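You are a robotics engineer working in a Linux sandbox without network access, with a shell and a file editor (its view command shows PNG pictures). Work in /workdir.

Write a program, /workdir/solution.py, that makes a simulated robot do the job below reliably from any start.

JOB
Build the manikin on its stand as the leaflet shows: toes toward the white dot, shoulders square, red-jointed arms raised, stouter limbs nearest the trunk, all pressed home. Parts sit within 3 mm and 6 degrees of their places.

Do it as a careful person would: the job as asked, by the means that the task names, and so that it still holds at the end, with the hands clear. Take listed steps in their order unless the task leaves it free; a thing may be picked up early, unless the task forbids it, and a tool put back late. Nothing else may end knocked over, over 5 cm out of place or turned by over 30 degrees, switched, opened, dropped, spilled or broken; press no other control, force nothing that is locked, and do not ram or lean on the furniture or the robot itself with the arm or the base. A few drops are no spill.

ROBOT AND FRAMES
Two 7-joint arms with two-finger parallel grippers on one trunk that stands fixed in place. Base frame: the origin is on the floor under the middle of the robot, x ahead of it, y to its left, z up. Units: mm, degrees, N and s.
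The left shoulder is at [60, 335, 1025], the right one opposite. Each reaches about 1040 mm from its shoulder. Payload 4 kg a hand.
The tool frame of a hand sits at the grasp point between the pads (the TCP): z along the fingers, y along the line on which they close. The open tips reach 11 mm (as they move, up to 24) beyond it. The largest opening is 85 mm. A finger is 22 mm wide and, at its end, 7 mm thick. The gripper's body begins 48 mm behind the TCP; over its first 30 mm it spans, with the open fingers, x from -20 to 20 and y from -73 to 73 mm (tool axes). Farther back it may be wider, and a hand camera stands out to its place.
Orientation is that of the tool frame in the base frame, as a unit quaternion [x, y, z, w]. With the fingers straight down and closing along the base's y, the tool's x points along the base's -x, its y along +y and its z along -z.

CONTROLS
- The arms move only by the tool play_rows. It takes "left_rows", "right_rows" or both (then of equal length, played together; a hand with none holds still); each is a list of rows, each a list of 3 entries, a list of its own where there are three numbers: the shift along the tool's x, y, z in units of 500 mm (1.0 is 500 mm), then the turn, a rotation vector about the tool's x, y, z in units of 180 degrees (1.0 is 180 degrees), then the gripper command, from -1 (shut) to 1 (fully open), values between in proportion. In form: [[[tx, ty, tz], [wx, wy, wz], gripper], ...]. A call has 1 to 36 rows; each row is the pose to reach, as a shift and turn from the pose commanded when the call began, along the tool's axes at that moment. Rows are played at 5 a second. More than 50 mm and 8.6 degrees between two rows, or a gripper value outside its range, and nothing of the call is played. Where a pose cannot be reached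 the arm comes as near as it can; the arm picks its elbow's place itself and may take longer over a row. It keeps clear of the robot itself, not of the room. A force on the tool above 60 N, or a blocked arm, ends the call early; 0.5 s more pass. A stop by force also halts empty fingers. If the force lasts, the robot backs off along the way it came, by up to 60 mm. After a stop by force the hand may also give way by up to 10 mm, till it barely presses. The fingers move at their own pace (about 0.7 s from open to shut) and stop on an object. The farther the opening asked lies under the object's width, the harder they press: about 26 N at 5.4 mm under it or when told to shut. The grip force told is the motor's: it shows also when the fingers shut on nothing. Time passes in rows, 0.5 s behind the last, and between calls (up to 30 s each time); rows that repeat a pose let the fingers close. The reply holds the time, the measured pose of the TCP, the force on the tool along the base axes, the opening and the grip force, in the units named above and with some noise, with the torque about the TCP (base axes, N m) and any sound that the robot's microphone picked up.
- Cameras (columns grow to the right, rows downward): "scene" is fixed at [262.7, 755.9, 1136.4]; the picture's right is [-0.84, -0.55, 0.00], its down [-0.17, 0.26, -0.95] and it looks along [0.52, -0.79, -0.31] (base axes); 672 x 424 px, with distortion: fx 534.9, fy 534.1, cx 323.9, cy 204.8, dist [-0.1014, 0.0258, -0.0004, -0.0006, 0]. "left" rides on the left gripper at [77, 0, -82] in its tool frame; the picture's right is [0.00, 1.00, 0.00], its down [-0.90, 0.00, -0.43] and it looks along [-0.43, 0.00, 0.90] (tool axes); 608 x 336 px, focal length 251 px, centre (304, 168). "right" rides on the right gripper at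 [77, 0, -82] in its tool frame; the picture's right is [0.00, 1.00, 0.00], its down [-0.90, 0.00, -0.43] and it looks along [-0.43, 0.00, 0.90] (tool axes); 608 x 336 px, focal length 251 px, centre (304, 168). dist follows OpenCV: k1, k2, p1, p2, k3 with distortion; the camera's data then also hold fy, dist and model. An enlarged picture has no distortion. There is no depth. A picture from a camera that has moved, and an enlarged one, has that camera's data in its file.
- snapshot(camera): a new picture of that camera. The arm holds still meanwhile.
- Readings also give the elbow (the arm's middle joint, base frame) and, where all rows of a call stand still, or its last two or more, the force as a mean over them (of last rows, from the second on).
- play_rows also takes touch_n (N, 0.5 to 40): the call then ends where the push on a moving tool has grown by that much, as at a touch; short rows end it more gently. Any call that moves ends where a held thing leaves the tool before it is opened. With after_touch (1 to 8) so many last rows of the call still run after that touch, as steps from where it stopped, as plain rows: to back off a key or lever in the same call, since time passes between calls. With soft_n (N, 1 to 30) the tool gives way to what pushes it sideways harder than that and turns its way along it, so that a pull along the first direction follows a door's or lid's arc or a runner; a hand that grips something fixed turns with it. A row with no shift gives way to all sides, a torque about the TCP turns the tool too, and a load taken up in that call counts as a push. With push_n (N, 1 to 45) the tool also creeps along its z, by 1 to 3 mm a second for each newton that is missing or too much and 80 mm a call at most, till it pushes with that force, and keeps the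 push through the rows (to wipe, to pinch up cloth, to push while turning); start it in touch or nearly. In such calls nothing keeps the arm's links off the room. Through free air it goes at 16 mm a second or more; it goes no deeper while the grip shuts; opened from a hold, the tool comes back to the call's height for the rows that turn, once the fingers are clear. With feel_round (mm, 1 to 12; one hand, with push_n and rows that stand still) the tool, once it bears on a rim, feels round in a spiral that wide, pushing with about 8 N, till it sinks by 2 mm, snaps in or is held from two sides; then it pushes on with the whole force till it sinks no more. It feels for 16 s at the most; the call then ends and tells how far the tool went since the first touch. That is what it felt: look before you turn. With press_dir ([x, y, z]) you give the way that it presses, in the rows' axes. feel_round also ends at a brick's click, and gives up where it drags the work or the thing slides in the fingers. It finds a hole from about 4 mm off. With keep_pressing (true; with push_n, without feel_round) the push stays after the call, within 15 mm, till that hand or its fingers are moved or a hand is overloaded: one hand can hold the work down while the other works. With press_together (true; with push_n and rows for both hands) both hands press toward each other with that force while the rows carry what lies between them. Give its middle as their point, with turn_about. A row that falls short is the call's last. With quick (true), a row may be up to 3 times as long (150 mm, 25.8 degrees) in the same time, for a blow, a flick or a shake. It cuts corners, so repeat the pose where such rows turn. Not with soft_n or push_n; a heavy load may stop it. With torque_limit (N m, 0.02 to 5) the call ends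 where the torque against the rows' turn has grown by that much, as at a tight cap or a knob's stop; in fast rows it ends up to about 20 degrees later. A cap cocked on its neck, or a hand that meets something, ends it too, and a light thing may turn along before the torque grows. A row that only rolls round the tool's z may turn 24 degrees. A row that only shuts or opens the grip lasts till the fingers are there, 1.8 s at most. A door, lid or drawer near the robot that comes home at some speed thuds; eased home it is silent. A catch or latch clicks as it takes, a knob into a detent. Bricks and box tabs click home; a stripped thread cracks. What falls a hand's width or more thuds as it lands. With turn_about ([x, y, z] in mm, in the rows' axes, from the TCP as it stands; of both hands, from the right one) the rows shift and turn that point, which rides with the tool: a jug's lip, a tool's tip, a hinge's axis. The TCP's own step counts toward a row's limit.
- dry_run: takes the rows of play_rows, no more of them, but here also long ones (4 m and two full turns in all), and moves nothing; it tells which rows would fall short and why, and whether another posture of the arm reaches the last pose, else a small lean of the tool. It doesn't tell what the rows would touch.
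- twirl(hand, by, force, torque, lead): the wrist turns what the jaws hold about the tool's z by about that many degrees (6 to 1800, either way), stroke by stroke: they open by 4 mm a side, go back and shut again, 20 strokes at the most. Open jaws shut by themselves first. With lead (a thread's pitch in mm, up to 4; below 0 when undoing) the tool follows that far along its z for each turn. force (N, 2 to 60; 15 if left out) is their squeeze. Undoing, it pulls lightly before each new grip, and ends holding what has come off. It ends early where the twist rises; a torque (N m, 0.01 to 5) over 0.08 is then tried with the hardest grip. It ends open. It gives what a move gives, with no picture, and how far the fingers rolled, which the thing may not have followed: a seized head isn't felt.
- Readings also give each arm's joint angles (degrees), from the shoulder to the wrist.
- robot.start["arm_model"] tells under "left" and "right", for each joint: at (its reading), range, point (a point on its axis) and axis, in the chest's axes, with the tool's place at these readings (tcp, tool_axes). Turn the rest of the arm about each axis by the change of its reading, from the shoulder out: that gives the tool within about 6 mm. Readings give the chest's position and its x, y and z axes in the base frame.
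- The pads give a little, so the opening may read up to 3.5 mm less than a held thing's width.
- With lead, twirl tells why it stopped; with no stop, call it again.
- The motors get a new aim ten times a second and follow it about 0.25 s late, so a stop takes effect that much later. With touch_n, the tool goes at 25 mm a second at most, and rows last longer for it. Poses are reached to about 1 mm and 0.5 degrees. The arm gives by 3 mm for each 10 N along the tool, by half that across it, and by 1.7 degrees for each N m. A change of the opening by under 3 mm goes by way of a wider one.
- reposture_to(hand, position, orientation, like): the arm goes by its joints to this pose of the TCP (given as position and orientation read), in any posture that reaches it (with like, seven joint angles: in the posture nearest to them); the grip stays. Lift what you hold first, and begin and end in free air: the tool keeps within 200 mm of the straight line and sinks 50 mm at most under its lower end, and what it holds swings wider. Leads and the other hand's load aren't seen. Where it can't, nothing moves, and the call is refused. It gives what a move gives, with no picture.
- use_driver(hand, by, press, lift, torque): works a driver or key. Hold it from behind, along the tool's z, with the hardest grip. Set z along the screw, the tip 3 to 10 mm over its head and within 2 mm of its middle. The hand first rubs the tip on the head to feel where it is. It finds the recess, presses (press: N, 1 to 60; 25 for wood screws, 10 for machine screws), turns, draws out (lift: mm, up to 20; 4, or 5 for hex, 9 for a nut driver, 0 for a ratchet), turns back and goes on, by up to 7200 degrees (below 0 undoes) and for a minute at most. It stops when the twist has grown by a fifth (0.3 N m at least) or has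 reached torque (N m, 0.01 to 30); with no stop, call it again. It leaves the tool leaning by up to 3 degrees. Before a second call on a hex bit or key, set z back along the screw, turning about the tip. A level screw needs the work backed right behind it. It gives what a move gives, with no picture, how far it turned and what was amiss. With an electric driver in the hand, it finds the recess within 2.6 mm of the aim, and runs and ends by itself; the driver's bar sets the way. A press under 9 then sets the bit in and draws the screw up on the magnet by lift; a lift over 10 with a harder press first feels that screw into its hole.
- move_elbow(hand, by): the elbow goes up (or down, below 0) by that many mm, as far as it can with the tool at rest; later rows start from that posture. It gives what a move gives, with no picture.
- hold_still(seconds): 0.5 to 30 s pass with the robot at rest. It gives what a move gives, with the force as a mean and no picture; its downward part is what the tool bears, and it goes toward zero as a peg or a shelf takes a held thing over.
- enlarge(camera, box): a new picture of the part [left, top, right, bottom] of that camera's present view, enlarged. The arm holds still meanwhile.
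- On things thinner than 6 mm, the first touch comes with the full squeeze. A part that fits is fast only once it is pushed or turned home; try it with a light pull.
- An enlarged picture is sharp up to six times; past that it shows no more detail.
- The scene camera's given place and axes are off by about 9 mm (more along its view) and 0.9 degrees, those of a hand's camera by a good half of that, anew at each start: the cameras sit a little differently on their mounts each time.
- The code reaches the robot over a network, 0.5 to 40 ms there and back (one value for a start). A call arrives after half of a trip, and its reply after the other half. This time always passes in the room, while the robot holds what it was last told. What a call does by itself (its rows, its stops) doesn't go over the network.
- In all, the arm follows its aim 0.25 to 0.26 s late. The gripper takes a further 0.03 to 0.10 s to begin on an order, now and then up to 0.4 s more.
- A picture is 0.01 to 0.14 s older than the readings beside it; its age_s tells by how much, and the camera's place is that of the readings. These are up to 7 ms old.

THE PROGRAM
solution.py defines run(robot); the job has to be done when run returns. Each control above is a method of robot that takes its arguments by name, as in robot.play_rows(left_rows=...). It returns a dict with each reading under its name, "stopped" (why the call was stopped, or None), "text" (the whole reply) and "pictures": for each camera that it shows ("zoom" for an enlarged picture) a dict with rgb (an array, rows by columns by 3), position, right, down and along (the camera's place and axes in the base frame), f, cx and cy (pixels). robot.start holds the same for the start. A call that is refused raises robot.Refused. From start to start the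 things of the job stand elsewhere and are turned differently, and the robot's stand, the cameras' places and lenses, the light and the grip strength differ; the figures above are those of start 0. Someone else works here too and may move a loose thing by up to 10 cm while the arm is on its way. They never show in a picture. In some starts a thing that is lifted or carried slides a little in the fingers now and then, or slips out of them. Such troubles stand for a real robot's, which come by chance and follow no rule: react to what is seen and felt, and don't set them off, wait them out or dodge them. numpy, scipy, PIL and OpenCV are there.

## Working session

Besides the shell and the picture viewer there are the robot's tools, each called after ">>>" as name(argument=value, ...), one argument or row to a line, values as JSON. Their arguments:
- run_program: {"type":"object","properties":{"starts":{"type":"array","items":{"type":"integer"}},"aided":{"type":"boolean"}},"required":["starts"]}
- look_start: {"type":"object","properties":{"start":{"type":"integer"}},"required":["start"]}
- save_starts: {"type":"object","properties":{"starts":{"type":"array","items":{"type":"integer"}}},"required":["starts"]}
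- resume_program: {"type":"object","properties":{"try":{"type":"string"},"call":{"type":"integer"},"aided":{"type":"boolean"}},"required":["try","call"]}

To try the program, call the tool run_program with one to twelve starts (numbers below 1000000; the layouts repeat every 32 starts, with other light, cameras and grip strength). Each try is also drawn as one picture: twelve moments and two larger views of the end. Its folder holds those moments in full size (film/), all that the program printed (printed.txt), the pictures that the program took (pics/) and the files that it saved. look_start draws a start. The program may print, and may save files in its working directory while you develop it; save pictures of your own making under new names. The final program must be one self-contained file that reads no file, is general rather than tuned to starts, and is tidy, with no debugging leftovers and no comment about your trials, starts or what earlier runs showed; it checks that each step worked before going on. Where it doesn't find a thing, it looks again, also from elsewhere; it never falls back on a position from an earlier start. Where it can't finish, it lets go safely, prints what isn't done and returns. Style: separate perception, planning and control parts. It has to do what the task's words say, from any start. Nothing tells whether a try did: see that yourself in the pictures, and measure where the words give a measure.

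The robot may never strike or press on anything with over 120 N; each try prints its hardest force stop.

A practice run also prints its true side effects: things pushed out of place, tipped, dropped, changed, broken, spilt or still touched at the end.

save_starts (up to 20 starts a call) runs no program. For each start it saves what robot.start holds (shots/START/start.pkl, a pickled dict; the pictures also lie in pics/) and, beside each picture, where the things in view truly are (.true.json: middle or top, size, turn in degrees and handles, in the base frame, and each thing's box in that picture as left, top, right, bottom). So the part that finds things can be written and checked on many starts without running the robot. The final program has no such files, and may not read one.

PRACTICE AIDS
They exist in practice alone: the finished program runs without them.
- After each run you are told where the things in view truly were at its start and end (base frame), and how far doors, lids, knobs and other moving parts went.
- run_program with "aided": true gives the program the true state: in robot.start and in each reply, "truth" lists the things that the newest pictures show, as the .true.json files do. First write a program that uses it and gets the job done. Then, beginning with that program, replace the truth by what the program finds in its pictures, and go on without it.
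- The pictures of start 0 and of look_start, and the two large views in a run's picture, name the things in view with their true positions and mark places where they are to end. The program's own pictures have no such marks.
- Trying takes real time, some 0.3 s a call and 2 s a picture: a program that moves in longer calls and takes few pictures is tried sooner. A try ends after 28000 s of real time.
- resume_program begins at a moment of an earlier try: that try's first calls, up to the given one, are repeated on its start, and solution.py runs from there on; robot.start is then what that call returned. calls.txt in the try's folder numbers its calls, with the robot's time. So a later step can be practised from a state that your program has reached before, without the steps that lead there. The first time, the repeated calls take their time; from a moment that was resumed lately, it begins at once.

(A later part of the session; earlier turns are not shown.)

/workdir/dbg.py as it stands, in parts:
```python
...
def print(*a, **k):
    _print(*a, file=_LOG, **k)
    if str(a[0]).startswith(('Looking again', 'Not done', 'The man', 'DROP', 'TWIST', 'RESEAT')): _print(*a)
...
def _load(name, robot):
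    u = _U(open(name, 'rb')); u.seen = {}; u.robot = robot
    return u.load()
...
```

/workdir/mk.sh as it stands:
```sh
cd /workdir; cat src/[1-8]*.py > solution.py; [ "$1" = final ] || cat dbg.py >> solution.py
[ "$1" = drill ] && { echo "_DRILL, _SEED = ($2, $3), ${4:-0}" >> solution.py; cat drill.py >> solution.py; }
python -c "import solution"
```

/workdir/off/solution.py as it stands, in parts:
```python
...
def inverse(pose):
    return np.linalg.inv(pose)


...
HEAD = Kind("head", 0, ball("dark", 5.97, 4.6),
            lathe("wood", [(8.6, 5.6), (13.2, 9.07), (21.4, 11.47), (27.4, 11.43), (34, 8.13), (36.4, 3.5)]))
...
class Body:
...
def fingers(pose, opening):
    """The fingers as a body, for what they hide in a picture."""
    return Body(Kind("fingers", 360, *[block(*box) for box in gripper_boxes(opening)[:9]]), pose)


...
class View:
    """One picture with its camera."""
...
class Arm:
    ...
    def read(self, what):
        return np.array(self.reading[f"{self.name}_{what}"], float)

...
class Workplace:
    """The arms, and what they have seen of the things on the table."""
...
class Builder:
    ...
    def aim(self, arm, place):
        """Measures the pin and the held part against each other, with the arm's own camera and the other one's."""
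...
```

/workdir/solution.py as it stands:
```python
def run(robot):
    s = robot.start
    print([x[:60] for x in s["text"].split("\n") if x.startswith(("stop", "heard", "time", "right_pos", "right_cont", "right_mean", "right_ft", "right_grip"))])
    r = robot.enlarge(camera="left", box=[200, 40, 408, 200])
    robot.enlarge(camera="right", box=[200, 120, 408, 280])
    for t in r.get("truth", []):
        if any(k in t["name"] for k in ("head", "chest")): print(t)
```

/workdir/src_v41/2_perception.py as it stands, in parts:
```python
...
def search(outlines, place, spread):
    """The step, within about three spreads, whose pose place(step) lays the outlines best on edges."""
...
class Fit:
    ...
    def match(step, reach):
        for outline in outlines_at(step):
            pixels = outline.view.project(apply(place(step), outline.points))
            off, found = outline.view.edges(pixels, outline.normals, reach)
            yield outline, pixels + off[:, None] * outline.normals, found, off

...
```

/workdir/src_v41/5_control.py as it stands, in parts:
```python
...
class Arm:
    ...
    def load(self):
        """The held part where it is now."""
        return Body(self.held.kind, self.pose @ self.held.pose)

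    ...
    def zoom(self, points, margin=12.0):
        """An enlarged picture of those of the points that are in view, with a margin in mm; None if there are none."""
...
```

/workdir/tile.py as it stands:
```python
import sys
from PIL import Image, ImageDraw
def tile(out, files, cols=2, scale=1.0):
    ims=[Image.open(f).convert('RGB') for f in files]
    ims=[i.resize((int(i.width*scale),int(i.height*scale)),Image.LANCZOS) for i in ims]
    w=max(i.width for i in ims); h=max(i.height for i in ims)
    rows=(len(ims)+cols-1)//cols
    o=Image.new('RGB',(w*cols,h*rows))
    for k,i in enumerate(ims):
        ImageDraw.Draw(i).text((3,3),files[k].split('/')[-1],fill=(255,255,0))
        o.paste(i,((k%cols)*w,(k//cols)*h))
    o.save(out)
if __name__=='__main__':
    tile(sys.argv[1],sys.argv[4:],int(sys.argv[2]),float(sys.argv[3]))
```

```bash
cd /workdir; python - <<'E'
import json, numpy as np, glob
for f in ['runs/042_start48863/pics/402_zoom.json','runs/042_start48863/pics/414_zoom.json']+sorted(glob.glob('runs/052_start48863/pics/*zoom.json'))[-2:]+['runs/042_start48863/pics/432_zoom.json']:
    j=json.load(open(f)); print(f, j['position'], j['along'], 'pitch from down %.1f'%np.degrees(np.arccos(-j['along'][2])))
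E
ls runs/052_start48863/pics | tail -5; ls runs/043_start48863/state03*; python tile.py v/h.png 2 1.0 runs/042_start48863/pics/414_zoom.png runs/042_start48863/pics/415_zoom.png runs/043_start48863/fit076.jpg 2>&1 | tail -1
```

```text
runs/042_start48863/pics/402_zoom.json [618.2, -316.3, 925.4] [0.3276, -0.0618, -0.9428] pitch from down 19.5
runs/042_start48863/pics/414_zoom.json [741.8, -70.7, 1093.9] [0.3137, 0.1102, -0.9431] pitch from down 19.4
runs/052_start48863/pics/421_zoom.json [692.1, 176.7, 1114.8] [0.3804, -0.1722, -0.9086] pitch from down 24.7
runs/052_start48863/pics/422_zoom.json [744.0, -92.1, 1072.3] [0.4763, 0.3331, -0.8138] pitch from down 35.5
runs/042_start48863/pics/432_zoom.json [698.6, -113.8, 1097.8] [0.4728, 0.3289, -0.8174] pitch from down 35.2
421_zoom.json
421_zoom.png
422_zoom.json
422_zoom.png
runs/043_start48863/state0303.pkl
runs/043_start48863/state0332.pkl
runs/043_start48863/state0362.pkl
runs/043_start48863/state0396.pkl
```

```bash
cd /workdir; sh mk.sh; cat > t40.py <<'E'
import os, sys, json, pickle
os.makedirs('off', exist_ok=True); os.chdir('off'); sys.path.insert(0, '/workdir')
import solution as S, numpy as np, cv2
from solution import *
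from PIL import Image
def pic(f):
    j = json.load(open(f[:-3] + 'json')); j['rgb'] = np.array(Image.open(f).convert('RGB')); return j
b, _ = S._load('/workdir/runs/043_start48863/state0362.pkl', None)
work = b.work; arm, watcher = work.arms['right'], work.arms['left']
name, pose0, pics, _, mounts, spread, about, wide, others = pickle.load(open('/workdir/runs/043_start48863/fit076.pkl', 'rb'))
P = '/workdir/runs/042_start48863/pics/'
own, aside = pic(P + '414_zoom.png'), pic(P + '415_zoom.png')
o0, o1 = View(pics[0], arm.mount), View(own, arm.mount)
change = o1.pose @ inverse(o0.pose)
fing = [(p, pts) for n, p, pts in others if n == 'fingers']
tool = change @ fing[1][0]
class A:
    name = 'right'; pose = tool; held = Body(HEAD, inverse(fing[1][0]) @ pose0)
    load = property(lambda s: Body(s.held.kind, s.pose @ s.held.pose))
    def zoom(s, *a): return View(own, arm.mount)
class W:
    def zoom(s, *a): return View(aside, watcher.mount)
a = A()
Workplace.hands = property(lambda s: [fingers(fing[0][0], 20), fingers(tool, 22.7), a.load])
work.other = lambda arm: W()
b.aim(a, (0, 178))
print = S._print
print(open('log.txt').read())
E
OMP_NUM_THREADS=1 python t40.py; python tile.py v/h.png 1 1.0 off/fit003.jpg off/fit004.jpg off/fit007.jpg runs/043_start48863/fit076.jpg
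```

```text
  fit1 see_bearers chest [ 0.39 -0.11  0.01  0.    0.   -0.  ] 0.97 [(132, 96)] at [778.27 -58.12 896.51] tilt 0.0
  fit2 register chest [-1.05  0.37  0.9   0.    0.   -0.  ] 0.93 [(207, 93)] at [777.22 -57.75 897.4 ] tilt 0.0
  fit3 see_held head [-0.31  0.09  0.18 -1.1   0.44 -0.  ] 0.78 [(64, 84), (62, 70)] at [754.48 -66.23 948.35] tilt 0.9
  fit4 see_held head [-0.3   0.1   0.18 -1.02  0.71 -0.  ] 0.78 [(64, 85), (62, 69)] at [754.59 -66.23 948.36] tilt 1.0
  fit5 see_held head [-0.3   0.1   0.17 -0.9   0.71 -0.  ] 0.76 [(64, 84), (62, 67)] at [754.61 -66.28 948.35] tilt 0.9
  fit6 see_held head [-0.65  0.07  0.15  0.97 -2.92  0.  ] 0.76 [(61, 90), (75, 64)] at [761.64 -64.51 949.39] tilt 17.0
  fit7 see_held head [-0.66 -0.06 -0.01  9.2   5.89  0.  ] 0.91 [(61, 93), (49, 87)] at [750.41 -72.01 949.22] tilt 17.0
```

View /workdir/v/h.png

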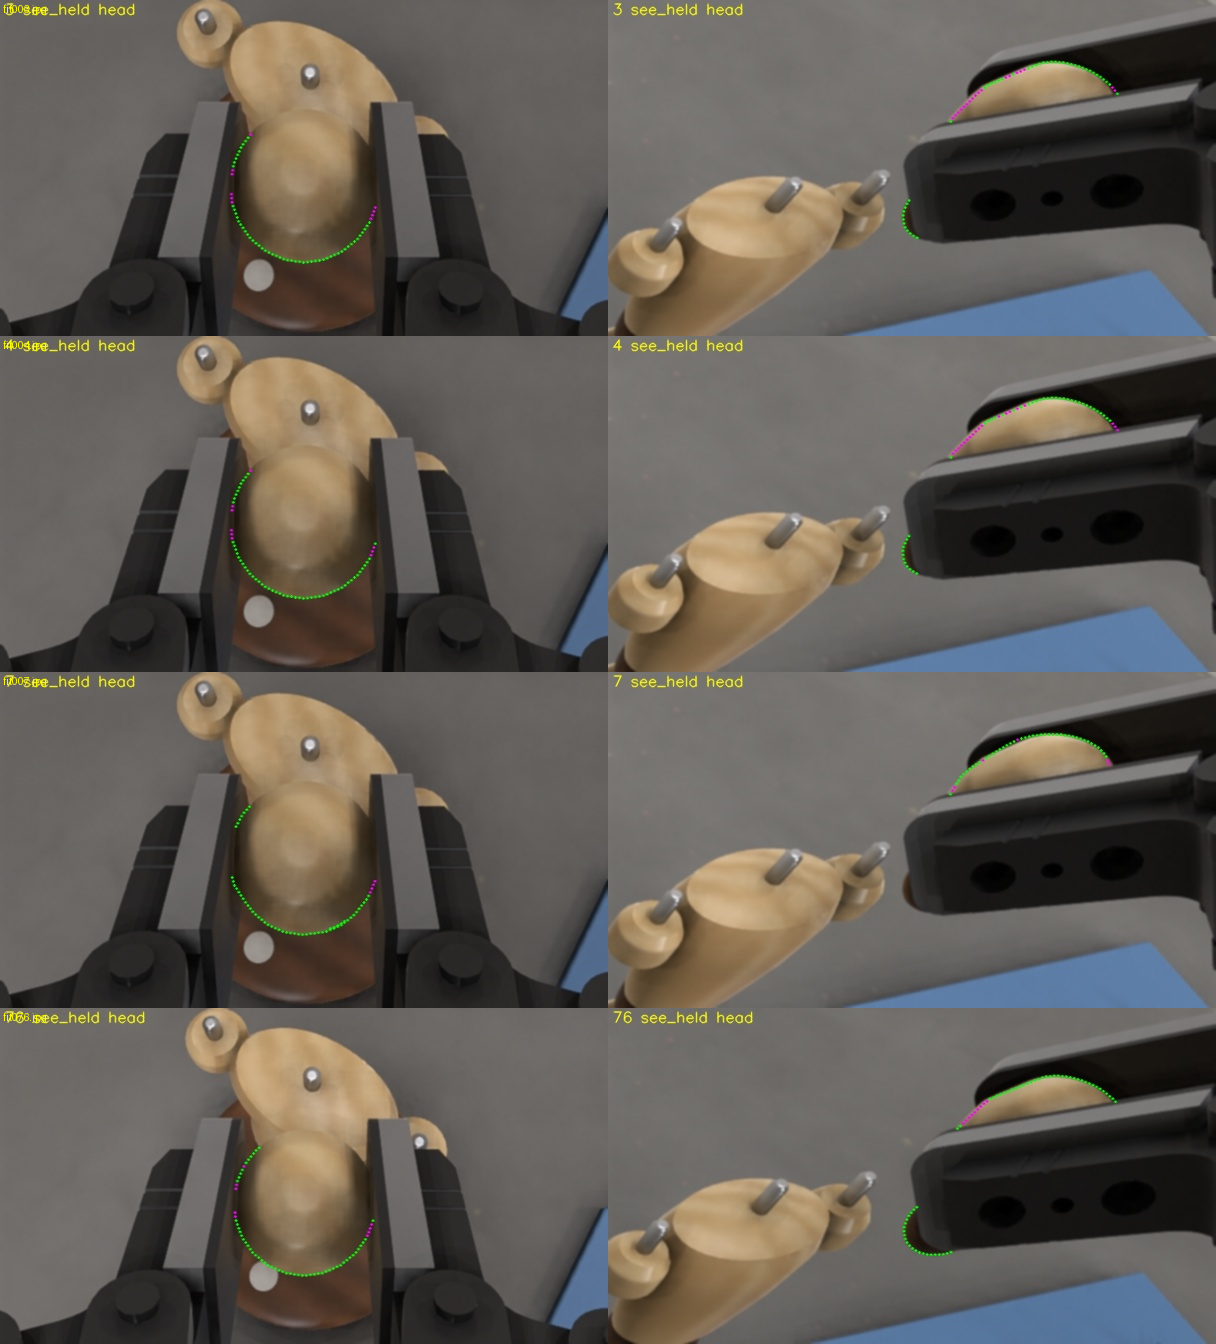

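```bash
cd /workdir; python - <<'E'
import re, glob
for f in sorted(glob.glob('runs/0[34]*/log.txt')):
    L=open(f).read().split('\n'); i=0
    while i<len(L):
        if 'see_held' in L[i] and 'fit' in L[i][:6]:
            g=[]
            while 'see_held' in L[i] and 'fit' in L[i][:6]:
                m=re.search(r'see_held (.*?) \[(.*?)\] (\S+) \[(.*?)\] at.*tilt (\S+)',L[i]); 
                hs=[tuple(map(int,x)) for x in re.findall(r'\((\d+), (\d+)\)',m[4])]
                g.append((m[1],float(m[3]),sum(a for a,b in hs),round(sum(a*b/100 for a,b in hs)),float(m[5]))); i+=1
            best=0
            mer=lambda x:x[1]*min(x[2]/40,1)
            for k,x in enumerate(g):
                if mer(x)>mer(g[best])+.06: best=k
            if best>0:
                nxt=next((l for l in L[i:i+60] if 'snap' in l or 'Looking' in l or 'see_held' in l or 'DEV' in l),'')
                print(f[5:-8],g[0][0],'win',best,' '.join(('*' if k==best else '')+'%.2f/%d/t%.0f'%(x[1],x[3],x[4]) for k,x in enumerate(g) if k in (0,1,2,best)),'->',('snap' if 'snap' in nxt else nxt[:50]))
        else: i+=1
E
```

```text
034_start47 hand win 1 0.80/73/t1 *0.87/80/t1 ->   DEV hand (-26.5, 241) -0.6 True
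034_start49 foot win 2 0.87/45/t1 0.89/42/t3 *0.96/51/t4 -> snap
034_start51 hand win 1 0.80/66/t3 *0.96/79/t4 -> snap
035_start10 hand win 5 0.78/54/t4 0.83/57/t4 0.78/54/t3 *0.88/59/t3 ->   DEV hand (26.5, 241) 28.8 True
035_start11 foot win 2 0.86/24/t1 0.78/25/t3 *0.84/27/t3 -> snap
035_start15 foot win 1 0.76/22/t0 *0.90/35/t4 -> snap
035_start46 foot win 2 0.87/52/t0 0.91/49/t3 *0.93/50/t3 -> Looking again: the foot was let fall.
035_start46 thigh win 1 0.73/166/t1 *0.95/207/t1 -> snap
038_start50 forearm win 2 0.82/107/t3 0.87/114/t4 *0.88/114/t4 -> snap
038_start72 hand win 6 0.34/12/t2 0.29/14/t3 0.13/19/t19 *0.92/22/t2 ->   DEV hand (-26.5, 241) None True
040_start104 foot win 1 0.43/45/t0 *0.96/79/t14 -> snap
040_start115 hand win 3 0.81/95/t2 0.81/95/t2 0.82/97/t2 *0.90/107/t3 ->   DEV hand (26.5, 241) 18.2 True
040_start96 forearm win 1 0.76/109/t0 *0.84/118/t1 0.85/119/t1 -> snap
040_start97 waist ball win 4 0.84/137/t6 0.85/137/t6 0.84/137/t6 *0.91/147/t6 -> Looking again: the waist ball has slid too far in 
```

```bash
cd /workdir; python - <<'E'
import re, glob
for f in sorted(glob.glob('runs/0[34]*/log.txt')):
    L=open(f).read().split('\n')
    for i,l in enumerate(L):
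        m=re.match(r'\s*DEV (.*) \(.*\) (\S+) True',l)
        if m and m[1] not in('hand',) and L[i-2].strip().startswith('fingers'):
            j=max(k for k in range(i) if 'see_held' in L[k] or 'RESEAT' in L[k])
            print('==',f); print('\n'.join(x[:110] for x in L[max(j,i-16):i+1] if '>>' not in x))
E
```

```text
== runs/034_start37/log.txt
  fit49 see_held hip block [-0.57 -0.33  1.66 -0.28 -0.24 -0.17] 0.98 [(126, 97)] at [732.68 -11.18 885.17] ti
  above [ 0.3   0.06 17.22]
     [ 0.4  -0.14  2.22] [-0.8  0.5  5. ] 41.0 0
     [ 0.6  -0.24  2.12] [-0.8  0.6  7.6] 41.0 0
     [ 0.5  -0.14  2.12] [-1.   0.8 10.4] 41.0 0
     unload [0.2 0.2 5.8] 41.0 0
     unload [ 0.5 -0.1  2.9] 41.0 0
     unload [0.4 0.1 2.6] 41.0 0
     unload [-0.2 -0.1  1.5] 41.0 0
  fingers left 44.5 45.0 0.1 [-0.08 -0.07  0.24] [  22.   66.  -47.   58.   92.   73. -100.] 334.2
  fit50 examine hip block [-0.21  0.25 -0.33  0.    0.27 -2.05] 0.74 [(144, 73), (121, 73)] at [758.04  -1.34 
  DEV hip block (0, 103) -2.1 True
== runs/035_start6/log.txt
  fit62 see_held hip block [ 0.17  0.29  1.38  0.13 -0.15 -0.27] 0.98 [(126, 98)] at [735.06  24.6  882.29] ti
  above [-0.34  0.08 16.12]
     [0.06 0.08 1.82] [-0.7  0.4  3.3] 40.6 0
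     [-0.14  0.48  2.12] [-0.   0.5  4.4] 40.6 0
     [-0.14  0.58  2.12] [0.1 0.2 6.5] 40.6 0
     [ 0.86 -0.42  1.72] [-0.5  0.7  9.9] 40.6 0
     [ 1.16 -0.62  1.62] [-1.1  1.5 11.8] 40.6 0
     unload [0.3 0.5 6.5] 40.6 0
     unload [ 0.2 -0.2  3. ] 40.6 0
     unload [-0.  -0.9  2.6] 40.6 0
     unload [ 0.4 -0.1  1.5] 40.6 0
  fingers left 44.1 44.0 0.0 [ 0.14 -0.19  0.14] [ 59.  59.  49.  73. -11.  28. -46.] 505.6
  fit63 examine hip block [-0.56  0.28  0.58  0.25  0.32 -0.3 ] 0.70 [(145, 82), (160, 58)] at [759.09  32.96 
  DEV hip block (0, 103) -0.3 True
== runs/035_start6/log.txt
     [0.57 1.02 6.65] [ 0.3 -0.6  2.6] 14.1 0
     [ 0.47 -0.48  6.15] [-0.3 -0.5  3.2] 14.1 0
     [0.47 0.42 6.05] [ 0.4 -0.5  4.4] 14.1 0
     [ 0.67 -0.68  5.65] [ 0.3 -0.7  5.4] 14.1 0
     [ 1.07 -0.58  5.25] [ 0.5 -1.5  7.7] 13.7 0
     [ 0.67 -0.58 -2.05] [ 0.3 -0.5  4.9] 13.7 0
     [ 1.67 -0.38 -2.25] [ 0.4 -0.5  5.8] 13.7 0
     [ 1.47 -0.68 -2.45] [ 0.2 -0.7  7.9] 13.7 0
     [ 2.07 -0.58 -2.65] [ 0.3 -1.   9.8] 13.7 0
     [ 2.67 -0.58 -3.35] [ 0.6 -1.6 13.6] 13.7 0
     unload [ 0.  -1.4  9.2] 13.7 0
     unload [ 0.4 -0.4  4.5] 13.7 0
     unload [ 0.4 -0.1  2.1] 13.7 0
  fingers right 17.2 17.6 0.0 [-0.06  0.22  0.24] [   3.   57.  -17.   49.  148.  -57. -103.] 817.0
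  fit114 examine upper arm [ 0.06  0.43  1.39 -0.27  0.17 -0.  ] 0.98 [(93, 100), (99, 95)] at [766.09   7.38 
  DEV upper arm (26.5, 173) 0.0 True
== runs/038_start75/log.txt
  fit51 see_held hip block [ 0.37 -0.1   1.28 -0.07 -0.1   0.2 ] 0.96 [(125, 96)] at [723.01   5.38 883.15] ti
  above [ 0.21  0.05 16.73]
     [-0.29  0.05  1.93] [-0.2 -0.   2.4] 41.0 0
     [-0.19 -0.05  1.83] [0.  0.2 5.1] 41.0 0
     [ 0.01 -0.25  1.93] [-0.7  0.3  7.1] 41.0 0
     [ 0.11 -0.15  1.73] [-0.5  0.7 10.4] 41.0 0
     unload [ 1.  -0.3  3.9] 41.0 0
     unload [0.5 0.3 3.1] 41.0 0
     unload [0.2 0.1 0.9] 41.0 0
  fingers left 44.5 44.8 0.1 [ 0.06 -0.08  0.12] [  18.   65.  -52.   66.   97.   73. -101.] 373.0
  fit52 examine hip block [-0.4   0.35  0.42  0.09  0.15  0.39] 0.89 [(143, 83), (162, 92)] at [748.71  13.67 
  DEV hip block (0, 103) 0.8 True
== runs/040_start114/log.txt
  fit175 see_held forearm [ 0.29 -0.06  0.29 -0.5  -0.26  0.  ] 0.88 [(93, 100), (109, 77)] at [747.   -50.5  
  above [0.38 0.11 8.95]
     [ 0.68 -0.99  3.45] [-0.4  0.1  3.4] 11.0 0
     [ 0.28 -0.29  3.25] [-0.7 -0.7  3.6] 11.0 0
     [ 0.78 -0.39  2.85] [-0.1 -0.6  4.8] 11.0 0
     [ 1.08 -0.99  2.05] [-0.7 -1.2  5.8] 11.0 0
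     [ 0.98 -1.69  1.05] [-0.4 -1.1  7.7] 11.0 0
     [ 0.58 -1.19  0.75] [-0.3 -1.3  9.9] 11.0 0
     [ 0.68 -1.99 -0.15] [-0.4 -1.5 11.5] 11.0 0
     unload [-0.  -1.1  7.2] 11.0 0
     unload [ 0.1 -0.8  4.9] 11.0 0
     unload [-0.3 -0.6  2.9] 11.0 0
     unload [ 0.1 -0.3  1.6] 11.0 0
  fingers right 14.5 14.6 0.1 [0.16 0.14 0.14] [ -2.  66. -15.  97.  42. -78.  -1.] 1002.6
  fit176 examine forearm [ 0.12  0.53  1.56 -0.03  0.4   0.  ] 0.92 [(176, 94), (135, 88)] at [765.02 -29.47 9
  DEV forearm (26.5, 210) 0.0 True
```

```bash
cd /workdir; ls; wc -l src/*.py; diff -r src src_v41 && echo same; cat mk.sh; ls runs | tail -30
```

```text
base.py
cal.pkl
cal0.py
cal1.py
dbg.py
dev.py
drill.py
ed.py
exp.sh
exp1.py
fitmodel.py
geo.py
log.txt
mk.sh
off
old
pics
probe.py
reach.py
rect.py
rect2.py
resume.txt
runs
shots
solution.py
src
src_v25
src_v30
src_v35
src_v38
src_v41
start0
t1.py
t16.py
t17.py
t2.py
t20.py
t21.py
t22.py
t23.py
t24.py
t25.py
t26.py
t27.py
t28.out
t28.py
t29.py
t3.py
t30.py
t31.py
t32.py
t33.py
t34.py
t35.py
t36.py
t4.py
t40.py
t5.py
t6.py
t7.py
t8.py
tile.py
v
   380 src/1_model.py
   217 src/2_perception.py
   255 src/3_finding.py
   381 src/4_planning.py
   238 src/5_control.py
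   519 src/6_job.py
  1990 total
same
cd /workdir; cat src/[1-8]*.py > solution.py; [ "$1" = final ] || cat dbg.py >> solution.py
[ "$1" = drill ] && { echo "_DRILL, _SEED = ($2, $3), ${4:-0}" >> solution.py; cat drill.py >> solution.py; }
python -c "import solution"
041_start27
041_start28
041_start29
041_start30
041_start31
042_start10457
042_start11890
042_start13014
042_start24539
042_start3201
042_start37725
042_start4708
042_start48863
042_start5926
042_start7113
042_start8587
042_start9230
043_start48863
043_start7113
044_start7113
045_start7113
046_start7113
047_start7113
048_start7113
049_start7113
050_start7113
051_start7113
052_start48863
053_start48863
054_start48863
```

```bash
cd /workdir; cat src/6_job.py
```

```text
# ============================================================================= job

# For the left hand: heading, lean, distance, the stand's angles above and aside in the picture, and roll.
CALIBRATION_VIEWS = [(-26, 40, 290, 0, 0, 0), (-20, 62, 260, 0, 0, 0), (-50, 45, 220, -5, 0, 0), (-26, 45, 230, 0, 0, 45),
                     (-26, 45, 230, 0, 0, -45), (10, 36, 200, -5, 0, 0), (-25, 50, 300, 13, 34, 0)]
# For the left hand, where it looks over the table from: x, y, height above the table, heading and lean.
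LOOKOUTS = [(540, 300, 160, -10, 52), (490, 220, 170, 15, 45), (600, 420, 160, -40, 45), (600, 220, 160, 15, 45),
            (760, 300, 200, -40, 35)]
PATIENCE, RESEATS = 14, 5


class Workplace:
    """The arms, and what they have seen of the things on the table."""

    def __init__(self, robot):
        self.arms = {name: Arm(robot, name) for name in SIDES}
        self.figure, self.ground, self.loose = None, None, []

    @property
    def bodies(self):
        return self.figure.bodies + self.loose

    @property
    def hands(self):
        arms = self.arms.values()
        return [fingers(arm.pose, arm.width) for arm in arms] + [arm.load for arm in arms if arm.held]

    @property
    def reaches(self):
        return {name: arm.reach for name, arm in self.arms.items()}

    def other(self, arm):
        return next(other for other in self.arms.values() if other is not arm)

    def look(self, points, margin=12.0):
        return [view for view in (arm.zoom(points, margin) for arm in self.arms.values()) if view]

    def travel(self, arm, pose, *onward):
        """Takes a clear way to the pose, in a posture in which the arm can go on through the onward poses."""
        def way_to(goal, low=False):
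            return route(arm.reach, arm.pose, goal, arm.width if arm.held else arm.opening, self.bodies, self.ground, arm.held, low)

        def goes_by(way):
            possible = arm.can_follow(way + list(onward))
            if possible:
                arm.go(*way)
            return possible

        if arm.held and goes_by(way_to(pose, low=True)) or goes_by(way_to(pose)):
            return
        retreat = way_to(arm.reach.staging(arm.pose, self.ground.table, arm.held))
        arm.follow(retreat if arm.can_follow(retreat) else way_to(at_height(arm.pose, self.ground.table + 200)))
        for like in arm.joints.postures([pose, *onward][-1]):
            arm.reposture(arm.reach.staging(pose, self.ground.table, arm.held), like)
            if goes_by(way_to(pose)):
                return
        raise Setback(f"the {arm.name} arm finds no posture for its way")

    def watch(self, arm, point, busy=()):
        arm.opening = 0 if arm.held else 20
        self.travel(arm, watching_pose(arm.reach, point, self.ground.table, busy))

    def lookout(self, arm, index, table):
        x, y, height, heading, lean = LOOKOUTS[index]
        if arm.held and x < OVER_TABLE:
            x, lean = OVER_TABLE, 38
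        return shift(x, y * arm.reach.side, table + height) @ leaning(heading * arm.reach.side, lean)

    def tour(self):
        """Takes both hands from lookout to lookout, and yields the number of each."""
        for index in range(len(LOOKOUTS)):
            for arm in self.arms.values():
                arm.opening = 0 if arm.held else 20
                self.travel(arm, self.lookout(arm, index, self.ground.table))
            yield index

    def sight_stand(self, arm, table):
        """Looks at the stand from all round; gives the views in which it was found, each with the stand as seen,
        and where the camera has seen its own TCP meanwhile."""
        side, sightings, pictures = arm.reach.side, [], [arm.picture()]
        spots = (spot_stand(looking.snapshot(), table) for looking in (arm, self.other(arm)))
        middle = next((spot for spot in spots if spot is not None), None)
        for heading, lean, distance, above, aside, roll in CALIBRATION_VIEWS if middle is not None else ():
            pose = looking_at(middle, heading * side, lean, distance, above, aside * side, roll)
            if arm.can_follow([pose]):
                arm.go(pose)
                pictures += [arm.picture()] if roll else []
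                view = arm.zoom(middle + STAND_RADIUS * np.array([[1, 0, 0], [-1, 0, 0], [0, 1, 0], [0, -1, 0]]), 22)
                guesses = [guess for guess in (middle, spot_stand(view, table)) if guess is not None]
                found = max((find_stand(view, guess, self.hands) for guess in guesses), key=lambda found: found.support)
                if found.good:
                    sightings.append((view, found.body))
                    middle = apply(found.body.pose, (0, -6, 0))
        arm.go(self.lookout(arm, 0, table))
        return sightings, find_tcp(pictures)

    def set_up(self):
        """Measures the cameras' mounts and the table's height on the stand."""
        for arm in self.arms.values():
            pose = self.lookout(arm, 0, USUAL_TABLE_HEIGHT)
            if not any(arm.reposture(pose, like) for like in arm.joints.postures(pose)):
                arm.go(pose)
        sightings, tcps = zip(*[self.sight_stand(arm, USUAL_TABLE_HEIGHT) for arm in self.arms.values()])
        if min(map(len, sightings)) < 5 or any(tcp is None for tcp in tcps):
            raise Setback("the stand and the fingers were not seen from all round")
        mounts = [arm.mount for arm in self.arms.values()]
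        stand, misfit = calibrate(sightings[0] + sightings[1], mounts)
        if misfit > 1.8:
            for arm in self.arms.values():
                arm.mount = Mount()
            raise Setback("the views of the stand disagree")
        mounts[0].tcp, mounts[1].tcp = tcps
        self.figure, self.ground = Figure(stand), Ground(stand.pose[2, 3] - STAND_HEIGHT, stand)

    def find_figure(self):
        """Finds the stand, with what is built on it, where it was or anywhere else; gives whether it did."""
        whole = joined(self.figure.bodies)
        guesses = [whole.pose]
        for arm in self.arms.values():
            middle = spot_stand(arm.snapshot(), self.ground.table)
            view = None if middle is None else arm.zoom(middle, 80)
            if view:
                pose = levelled(find_stand(view, middle, self.hands).body.pose)
                pose[2, 3] = whole.pose[2, 3]
                if all(abs(step_of(inverse(guess) @ pose)).max() > 3 for guess in guesses):
                    guesses.append(pose)
        bodies = [Body(whole.kind, pose) for pose in guesses]
        found = max((fit(body, self.look(body.points), [2, 2, 0, 0, 0, 2], self.hands) for body in bodies), key=lambda found: found.support)
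        if found.good:
            self.figure.move(levelled(found.body.pose) @ inverse(whole.pose))
        return found.good

    def wanted(self):
        """How many parts of each kind the figure lacks that are neither seen nor held."""
        wanted = Counter({kind: len(places) for kind, places in self.figure.open_steps()})
        return wanted - Counter(body.kind for body in self.loose + [arm.held for arm in self.arms.values() if arm.held])

    def recognise(self, view, former):
        """Adds those of the parts that stood on pegs before which the view shows there still."""
        for body in [body for body in former if view.shows(view.project(body.points)).all()]:
            found = fit(body, [view], [0.7, 0.7, 0.1, 0, 0, 2 * (body.kind.period > 0)], self.bodies + self.hands)
            if found.support > 0.8:
                former.remove(body)
                self.loose.append(found.body)

    def scan(self, arm, former):
        """Adds the parts that the arm sees standing on their pegs; gives the spots where it sees other wood."""
        ground, hands, unexplained = self.ground, self.hands, []
        spots = [patch.spot for patch in patches(arm.snapshot(), ground, self.bodies + hands)
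                 if TABLE_EDGE - 5 < patch.spot[0] < 1010 and -90 < patch.spot[1] * arm.reach.side < 590]
        while spots:
            first = min(spots, key=lambda spot: abs(spot[1]))
            group = [spot for spot in spots if abs(spot[0] - first[0]) < 50 and abs(spot[1] - first[1]) < 130]
            spots = [spot for spot in spots if not any(spot is member for member in group)]
            view = arm.zoom(group, 42)
            if view is None:
                continue
            self.recognise(view, former)
            for patch in patches(view, ground, self.bodies + hands):
                if min(np.linalg.norm(patch.spot - spot) for spot in group) < 20:
                    body = find_standing(view, patch, list(self.wanted()), ground, self.bodies + hands) if patch.whole else None
                    if body and (not ground.pegs or ground.on_peg(body)):
                        self.loose.append(body)
                    else:
                        unexplained.append(patch.spot)
        return unexplained

    def study(self, arm, spot):
        """Looks at a spot from all round, and adds the parts that lie there."""
        views = []
        for pose in studying_poses(arm.reach, spot, self.other(arm).pose, self.bodies, self.ground):
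            way = route(arm.reach, arm.pose, pose, arm.opening, self.bodies, self.ground, arm.held)
            if arm.can_follow(way):
                arm.go(*way)
                views.append(arm.zoom(spot, 50))
        while len(views) > 1 and self.wanted() and (body := find_fallen(views, spot, list(self.wanted()), self.ground, self.bodies)):
            self.loose.append(body)

    def survey(self):
        """Looks over the table anew, from as many places as it takes to find all the parts that the figure lacks.

        Spots at the table's wooden edge and toward the leaflet, which shows drawn parts, are studied last."""
        ground, spots, studied = self.ground, [], []
        former = [body for body in self.loose if ground.on_peg(body)]
        for index in self.tour():
            if index == 0:
                mats = [mat for arm in self.arms.values() for mat in find_mats(arm.snapshot(), ground.table)
                        if mat.centre[1] * arm.reach.side > 0]
                ground.lay_mats(mats if len(mats) >= len(ground.mats) else ground.mats)
                self.loose = []
            spots += [spot for arm in self.arms.values() for spot in self.scan(arm, former)]
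            for spot in sorted(spots, key=lambda spot: abs(spot[0] - 730)):
                due = TABLE_EDGE + 8 < spot[0] < 925 or index == len(LOOKOUTS) - 1
                if due and self.wanted() and all(np.linalg.norm(spot - other) > 20 for other in studied):
                    studied.append(spot)
                    self.study(self.arms["left" if spot[1] > 0 else "right"], spot)
            if not self.wanted():
                break
        if not ground.pegs:
            ground.pegs = [Body(PEG, body.pose) for body in self.loose if body.upright]


class Builder:
    """Builds the figure part by part."""

    def __init__(self, robot):
        self.work = Workplace(robot)
        self.unpressed, self.reseated = set(), Counter()
        self.begun = self.retried = False

    # ----- measuring

    def see_part(self, arm, part):
        """Measures anew the pose of a part that is to be gripped."""
        work, kind = self.work, part.kind
        view = arm.zoom(part.points)
        spread = [2, 2, 0.1, 0, 0, max(kind.turn_per_mm, 3 * (kind.period > 0 or not part.upright))]
        others = [body for body in work.bodies if body is not part] + work.hands
        found = fit(part, [view] if view else [], spread, others)
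        if not found.good:
            raise Setback(f"the {kind.name} is not where it was")
        part.pose = found.body.pose

    def see_bearers(self, view, place):
        """Measures where the figure stands, by what is to bear the part; gives whether the view shows enough of that."""
        figure = self.work.figure
        bearers = figure.bearers(place)
        whole, others = joined(bearers), [body for body in figure.bodies if body not in bearers] + self.work.hands
        found = fit(whole, [view] if view else [], [0.8, 0.8, 0.1, 0, 0, 0], others, wide=figure.stand not in bearers)
        if found.good:
            figure.move(shift((found.body.centre - whole.centre) * (1, 1, 0)))
        elif found.length > 30:
            raise Setback("the figure is not where it was")
        return found.good

    def see_held(self, arm, views):
        """Measures how the part lies in the fingers; it may have slid or swung far, and a hand may have rolled."""
        load, jaws, found = arm.load, arm.pose[:3, 1], None
        ahead = unit(np.cross(jaws, load.pose[:3, 2]))
        about = frame(np.column_stack([ahead, jaws, np.cross(ahead, jaws)]), apply(load.pose, (0, *GRIP_POINTS[load.kind][0])))
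        others = self.work.figure.bodies + self.work.hands[:2]
        spin = min(load.kind.turn_per_mm, 4)
        near, wide = [1, 0.5, 1, 3, 1, spin], [2.5, 0.7, 2.5, 4, 5, 2 * spin]
        tries = [(load.pose, spread) for spread in (near, wide, [5, 1, 5, 4, 10, 3 * spin])]
        tries += [(about @ turn("y", swing) @ inverse(about) @ load.pose, wide) for swing in (20, -20, 40, -40)]
        tries += [(load.pose @ turn("z", roll), wide) for roll in (-35, 35, -70, 70) if load.kind is HAND]
        for pose, spread in tries:
            looser = fit(Body(load.kind, pose), views, spread, others, about)
            if found is None or looser.merit > found.merit + 0.06:
                found = looser
            if found.support > 0.87:
                break
        if not found.good:
            raise Setback(f"the {load.kind.name} is not seen in the fingers")
        arm.held = Body(load.kind, inverse(arm.pose) @ found.body.pose)

    def aim(self, arm, place):
        """Measures the pin and the held part against each other, with the arm's own camera and the other one's."""
        figure, watcher = self.work.figure, self.work.other(arm)
        seat, bearers = figure.seat(place)[:3, 3], figure.bearers(place)
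        points = np.vstack([arm.load.points, seat - 25 * UP, seat + 10 * UP])
        own, aside = arm.zoom(points), watcher.zoom(points)
        seen = self.see_bearers(own, place)
        others = [body for body in figure.bodies if body not in bearers] + self.work.hands
        seen_aside = aside is not None and register(aside, joined(bearers), others)
        if not (seen or seen_aside):
            raise Setback("the figure is not to be seen")
        self.see_held(arm, [own, aside] if seen_aside else [own])

    def examine(self, place, kind, views):
        """Notes what the views show at a place: whether a part is there, how it is turned, and whether it stands proud."""
        figure = self.work.figure
        seat, known = figure.seat(place), figure.parts.get(place)
        part, doubt = known or Body(kind, shift(2 * UP) @ seat), 1 if known else 2
        others = [body for body in figure.bodies if body is not part] + self.work.hands
        found = fit(part, views, [0.8, 0.8, 1.3 * doubt, 0.3, 0.3, 2 * doubt ** 2 * kind.turn_per_mm], others)
        gap = found.body.pose[2, 3] - seat[2, 3]
        if found.good:
            if gap > 2.5 or not known:
                self.unpressed.add(place)
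            figure.put(place, kind, figure.twist(found.body), max(gap, 0) * (place in self.unpressed))
        elif known and found.length > 30 and found.support < 0.4:
            del figure.parts[place]

    def inspect(self):
        """Looks the figure over from the bottom up, also at the next free pins, on which a slipped part may have dropped."""
        work, figure, watched = self.work, self.work.figure, -np.inf
        for kind, height, across in LEAFLET:
            places = [(x, height) for x in across]
            for place in places:
                if not figure.bearers(place):
                    figure.parts.pop(place, None)
            next_up = [free for _, frees in figure.open_steps()[:1] for free in frees]
            places = [place for place in places if figure.bearers(place) and (place in figure.parts or place in next_up)]
            if places and height > watched + 30:
                watched = height + 60
                for arm in work.arms.values():
                    work.watch(arm, apply(figure.stand.pose, watched * UP))
            views = work.look(np.vstack([apply(figure.seat(place), kind.points) for place in places])) if places else []
            for place in places:
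                self.examine(place, kind, views)

    # ----- handling

    def prepare(self, arm, tools, goal):
        """Sends the other arm to watch the goal from where it is in the way of none of the tool's poses."""
        arm.reach.shunned += tools
        busy = [tool @ shift(0, 0, -distance) for tool in tools for distance in (0, APPROACH)]
        self.work.watch(self.work.other(arm), goal[:3, 3] + 15 * UP, busy)

    def take(self, arm, move):
        """Closes in on a part, measuring it on the way, and grips it."""
        part, grasp = move.part, move.grasp
        part.pose, arm.opening = move.taken, grasp.width + OPEN_TO_PICK
        for distance in (APPROACH, 45):
            self.work.travel(arm, arm.reach.drawn_in(part.pose @ grasp.tool @ shift(0, 0, -distance)), part.pose @ grasp.tool)
            self.see_part(arm, part)
        tool = part.pose @ grasp.tool
        arm.go(*[tool @ shift(0, 0, -distance) for distance in (35, 20, 5, 0)], touch_n=6)
        arm.settle(tool, (1, 0.4, 1))
        arm.grip(part.kind, grasp)

    def pick(self, arm, move):
        self.take(arm, move)
        self.work.loose.remove(move.part)
        self.begun, self.retried = True, False
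        arm.go(shift(25 * UP) @ arm.pose, step=10)

    def mount(self, arm, place, goal):
        """Brings the held part to its place, where its pose is to be about goal, and presses it home.

        A hand's turn can't be told well between the fingers, so it is only put on loosely for now."""
        work, figure, kind = self.work, self.work.figure, arm.held.kind
        spin = frame((inverse(figure.seat(place)) @ goal)[:3, :3])
        lift = shift((21 if kind is HIP else 14) * UP)

        def at_seat():
            return figure.seat(place) @ spin @ inverse(arm.held.pose)

        def turn_needed():
            return np.linalg.norm(step_of(inverse(arm.pose) @ at_seat())[3:])

        work.travel(arm, halt_before(arm.reach, arm.pose, lift @ at_seat(), arm.width, arm.held, work.bodies, work.ground), at_seat())
        self.see_bearers(work.other(arm).zoom([goal[:3, 3] - 25 * UP, goal[:3, 3] + 10 * UP], 25), place)
        for _ in range(3):
            work.travel(arm, stand_off(lift @ at_seat(), arm.width, arm.held, work.bodies, work.ground))
            self.aim(arm, place)
            if kind is HAND and turn_needed() > 20:
                spin = frame((inverse(figure.seat(place)) @ levelled(arm.load.pose))[:3, :3])
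            if turn_needed() > 30 or clearance(at_seat(), gripper_boxes(arm.width), figure.bodies, work.ground) < -0.5:
                raise Setback(f"the {kind.name} has slid too far in the fingers")
            arm.go(lift @ at_seat(), step=15)
            insertion = Insertion(arm, at_seat(), loosely=kind is HAND)
            if insertion.find_pin():
                return self.leave(arm, place, insertion.home)
            arm.go(lift @ at_seat(), step=5)
        raise Setback(f"the {kind.name} does not find its pin")

    def leave(self, arm, place, home):
        """Lets go of a part on its pin, and looks at how it sits."""
        figure, kind = self.work.figure, arm.held.kind
        figure.put(place, kind, figure.twist(arm.load))
        self.unpressed.add(place)
        arm.let_go(OPEN_TO_PICK if kind is HAND else OPEN_TO_RELEASE)
        arm.withdraw()
        if home or arm.snaps > 0:
            self.unpressed.remove(place)
        self.examine(place, kind, self.work.look(figure.parts[place].points))
        if place not in figure.parts:
            raise Setback(f"the {kind.name} is not seen at its place")

    def reseat(self, place):
        """Grips a part that sits loose on its pin, and turns it square, raised off its catch, or presses it home."""
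        work, figure = self.work, self.work.figure
        seat, part = figure.seat(place), figure.parts[place]
        self.reseated[place] += 1
        move = plan_turn(work.reaches, part, -figure.twist(part), work.bodies, work.ground)
        if move is None:
            return
        arm, grasp = work.arms[move.hand], move.grasp
        self.prepare(arm, [move.taken @ grasp.tool, move.left @ grasp.tool], seat)
        self.take(arm, move)
        twist = figure.twist(part) if part.kind is not HIP else 0
        squared = frame((part.pose @ turn("z", -twist))[:3, :3], (*part.pose[:2, 3], seat[2, 3]))
        try:
            if abs(twist) > 2:
                turns = [turn("z", angle) for angle in np.linspace(0, -twist, int(abs(twist) / 3) + 2)]
                arm.go(*[shift(2.5 * UP) @ part.pose @ turned @ grasp.tool for turned in turns])
            only_turn = abs(twist) > 5 and self.reseated[place] < RESEATS - 1
            insertion = Insertion(arm, squared @ grasp.tool, again=self.reseated[place] > 1, loosely=only_turn)
            insertion.press()
        except Setback:
            arm.let_go()
            raise
        self.leave(arm, place, insertion.home)
        if abs(twist) > 2 and not arm.snaps:
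            raise Setback(f"the stand may have turned with the {part.kind.name}")

    def set_down(self, arm, pose):
        """Lowers the held part till it touches, at about that pose, and lets go."""
        tool = pose @ inverse(arm.held.pose)
        self.work.travel(arm, shift(30 * UP) @ tool, tool)
        rest = arm.force
        arm.follow([shift(-10 * UP) @ tool], step=2.5, touch_n=1.5)
        arm.unload(rest)
        arm.let_go(OPEN_TO_RELEASE + 4)
        arm.withdraw()

    def put_away(self, arm):
        """Sets the held part down on free ground: upright if that can be done."""
        work, kind = self.work, arm.held.kind
        grasp, spot = Grasp(inverse(arm.held.pose), arm.width), free_spot(arm.reach.side, work.bodies, work.ground)
        poses = (plan_leaving(arm.reach, grasp, kind.set_down(held, spot) @ alike(kind), work.bodies, work.ground)[1]
                 for held, _ in ways_to_set_down(kind))
        hanging = kind.set_down(leaning(0, 30) @ frame(arm.held.pose[:3, :3]), spot)
        self.set_down(arm, next((pose for pose in poses if pose is not None), hanging))

    def carry_on(self, arm):
        """Mounts the part that the arm still holds after a setback, or else puts it away."""
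        work, kind = self.work, arm.held.kind
        grasp = Grasp(inverse(arm.held.pose), arm.width)
        options = [(*plan_leaving(arm.reach, grasp, work.figure.seat(place) @ alike(kind), work.bodies, work.ground), place)
                   for due, places in work.figure.open_steps()[:1] if due is kind for place in places]
        _, goal, place = min(options, key=lambda option: option[0], default=(0, None, None))
        if goal is None or self.retried:
            self.put_away(arm)
            raise Setback(f"the {kind.name} was put down to be taken anew")
        self.retried = True
        self.prepare(arm, [goal @ grasp.tool], goal)
        self.mount(arm, place, goal)

    def add_part(self, kind, places):
        work = self.work
        parts = [body for body in work.loose if body.kind is kind]
        if not parts:
            raise Missing(f"no {kind.name} is to be seen")
        seats = [work.figure.seat(place) for place in places]
        move, index = plan_step(work.reaches, parts, seats, work.bodies, work.ground)
        move = move or plan_relay(work.reaches, parts[0], seats, work.bodies, work.ground)
        move = move or plan_rescue(work.reaches, parts[0], work.bodies, work.ground)
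        if move is None:
            raise Setback(f"no {kind.name} can be taken")
        arm = work.arms[move.hand]
        self.prepare(arm, [move.taken @ move.grasp.tool, move.left @ move.grasp.tool], seats[index or 0])
        self.pick(arm, move)
        if index is None:
            self.set_down(arm, move.left)
            raise Setback(f"the {kind.name} was laid out for a better grasp")
        self.mount(arm, places[index], move.left)

    # ----- the order of the work

    def next_task(self):
        """What is to be done next, as a method and its arguments; None if nothing is."""
        tasks = [(self.carry_on, arm) for arm in self.work.arms.values() if arm.held]
        tasks += [(self.reseat, place) for place in self.work.figure.parts if place in self.unpressed and self.reseated[place] < RESEATS]
        tasks += [(self.add_part, *step) for step in self.work.figure.open_steps()]
        return tasks[0] if tasks else None

    def take_stock(self):
        """Takes the hands out of the work and looks at everything anew."""
        work = self.work
        if work.figure is None:
            work.set_up()
        for arm in work.arms.values():
            if arm.pose[0, 3] > TABLE_EDGE:
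                arm.follow([shift(20 * UP) @ arm.pose if arm.held else arm.pose @ shift(0, 0, -40)], step=8)
        if not any(work.find_figure() for _ in work.tour()):
            raise Setback("the stand is not to be seen")
        if self.begun:
            self.inspect()
        if work.figure.open_steps():
            work.survey()

    def build(self):
        """Adds part after part.  After a setback, and at the end, it looks at everything anew."""
        setbacks = 0
        for _ in range(3 * PATIENCE):
            try:
                self.take_stock()
                if not self.next_task():
                    return
                while task := self.next_task():
                    self.perform(*task)
                    setbacks = 0
            except Setback as setback:
                print(f"Looking again: {setback}.")
                setbacks += 5 if isinstance(setback, Missing) else 1
                if setbacks > PATIENCE:
                    return

    def perform(self, method, *arguments):
        method(*arguments)
        for arm in self.work.arms.values():
            arm.reach.shunned = []

    def finish(self):
        """Lets go of what is held, takes the hands clear, and tells what isn't done."""
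        work = self.work
        if work.figure is None:
            print("Not done: the stand was not found.")
            return
        faults = [f"one {kind.name} is not mounted" for kind, places in work.figure.open_steps() for _ in places]
        faults += [f"one {part.kind.name} is not square and home" for place, part in work.figure.parts.items()
                   if place in self.unpressed or abs(work.figure.twist(part)) > 6]
        for arm in work.arms.values():
            try:
                if arm.held:
                    self.put_away(arm)
                work.travel(arm, work.lookout(arm, 0, work.ground.table + 60))
            except Setback as setback:
                faults.append(str(setback))
        print("Not done: " + "; ".join(faults) + "." if faults else "The manikin is built.")


def run(robot):
    builder = Builder(robot)
    builder.build()
    builder.finish()
```

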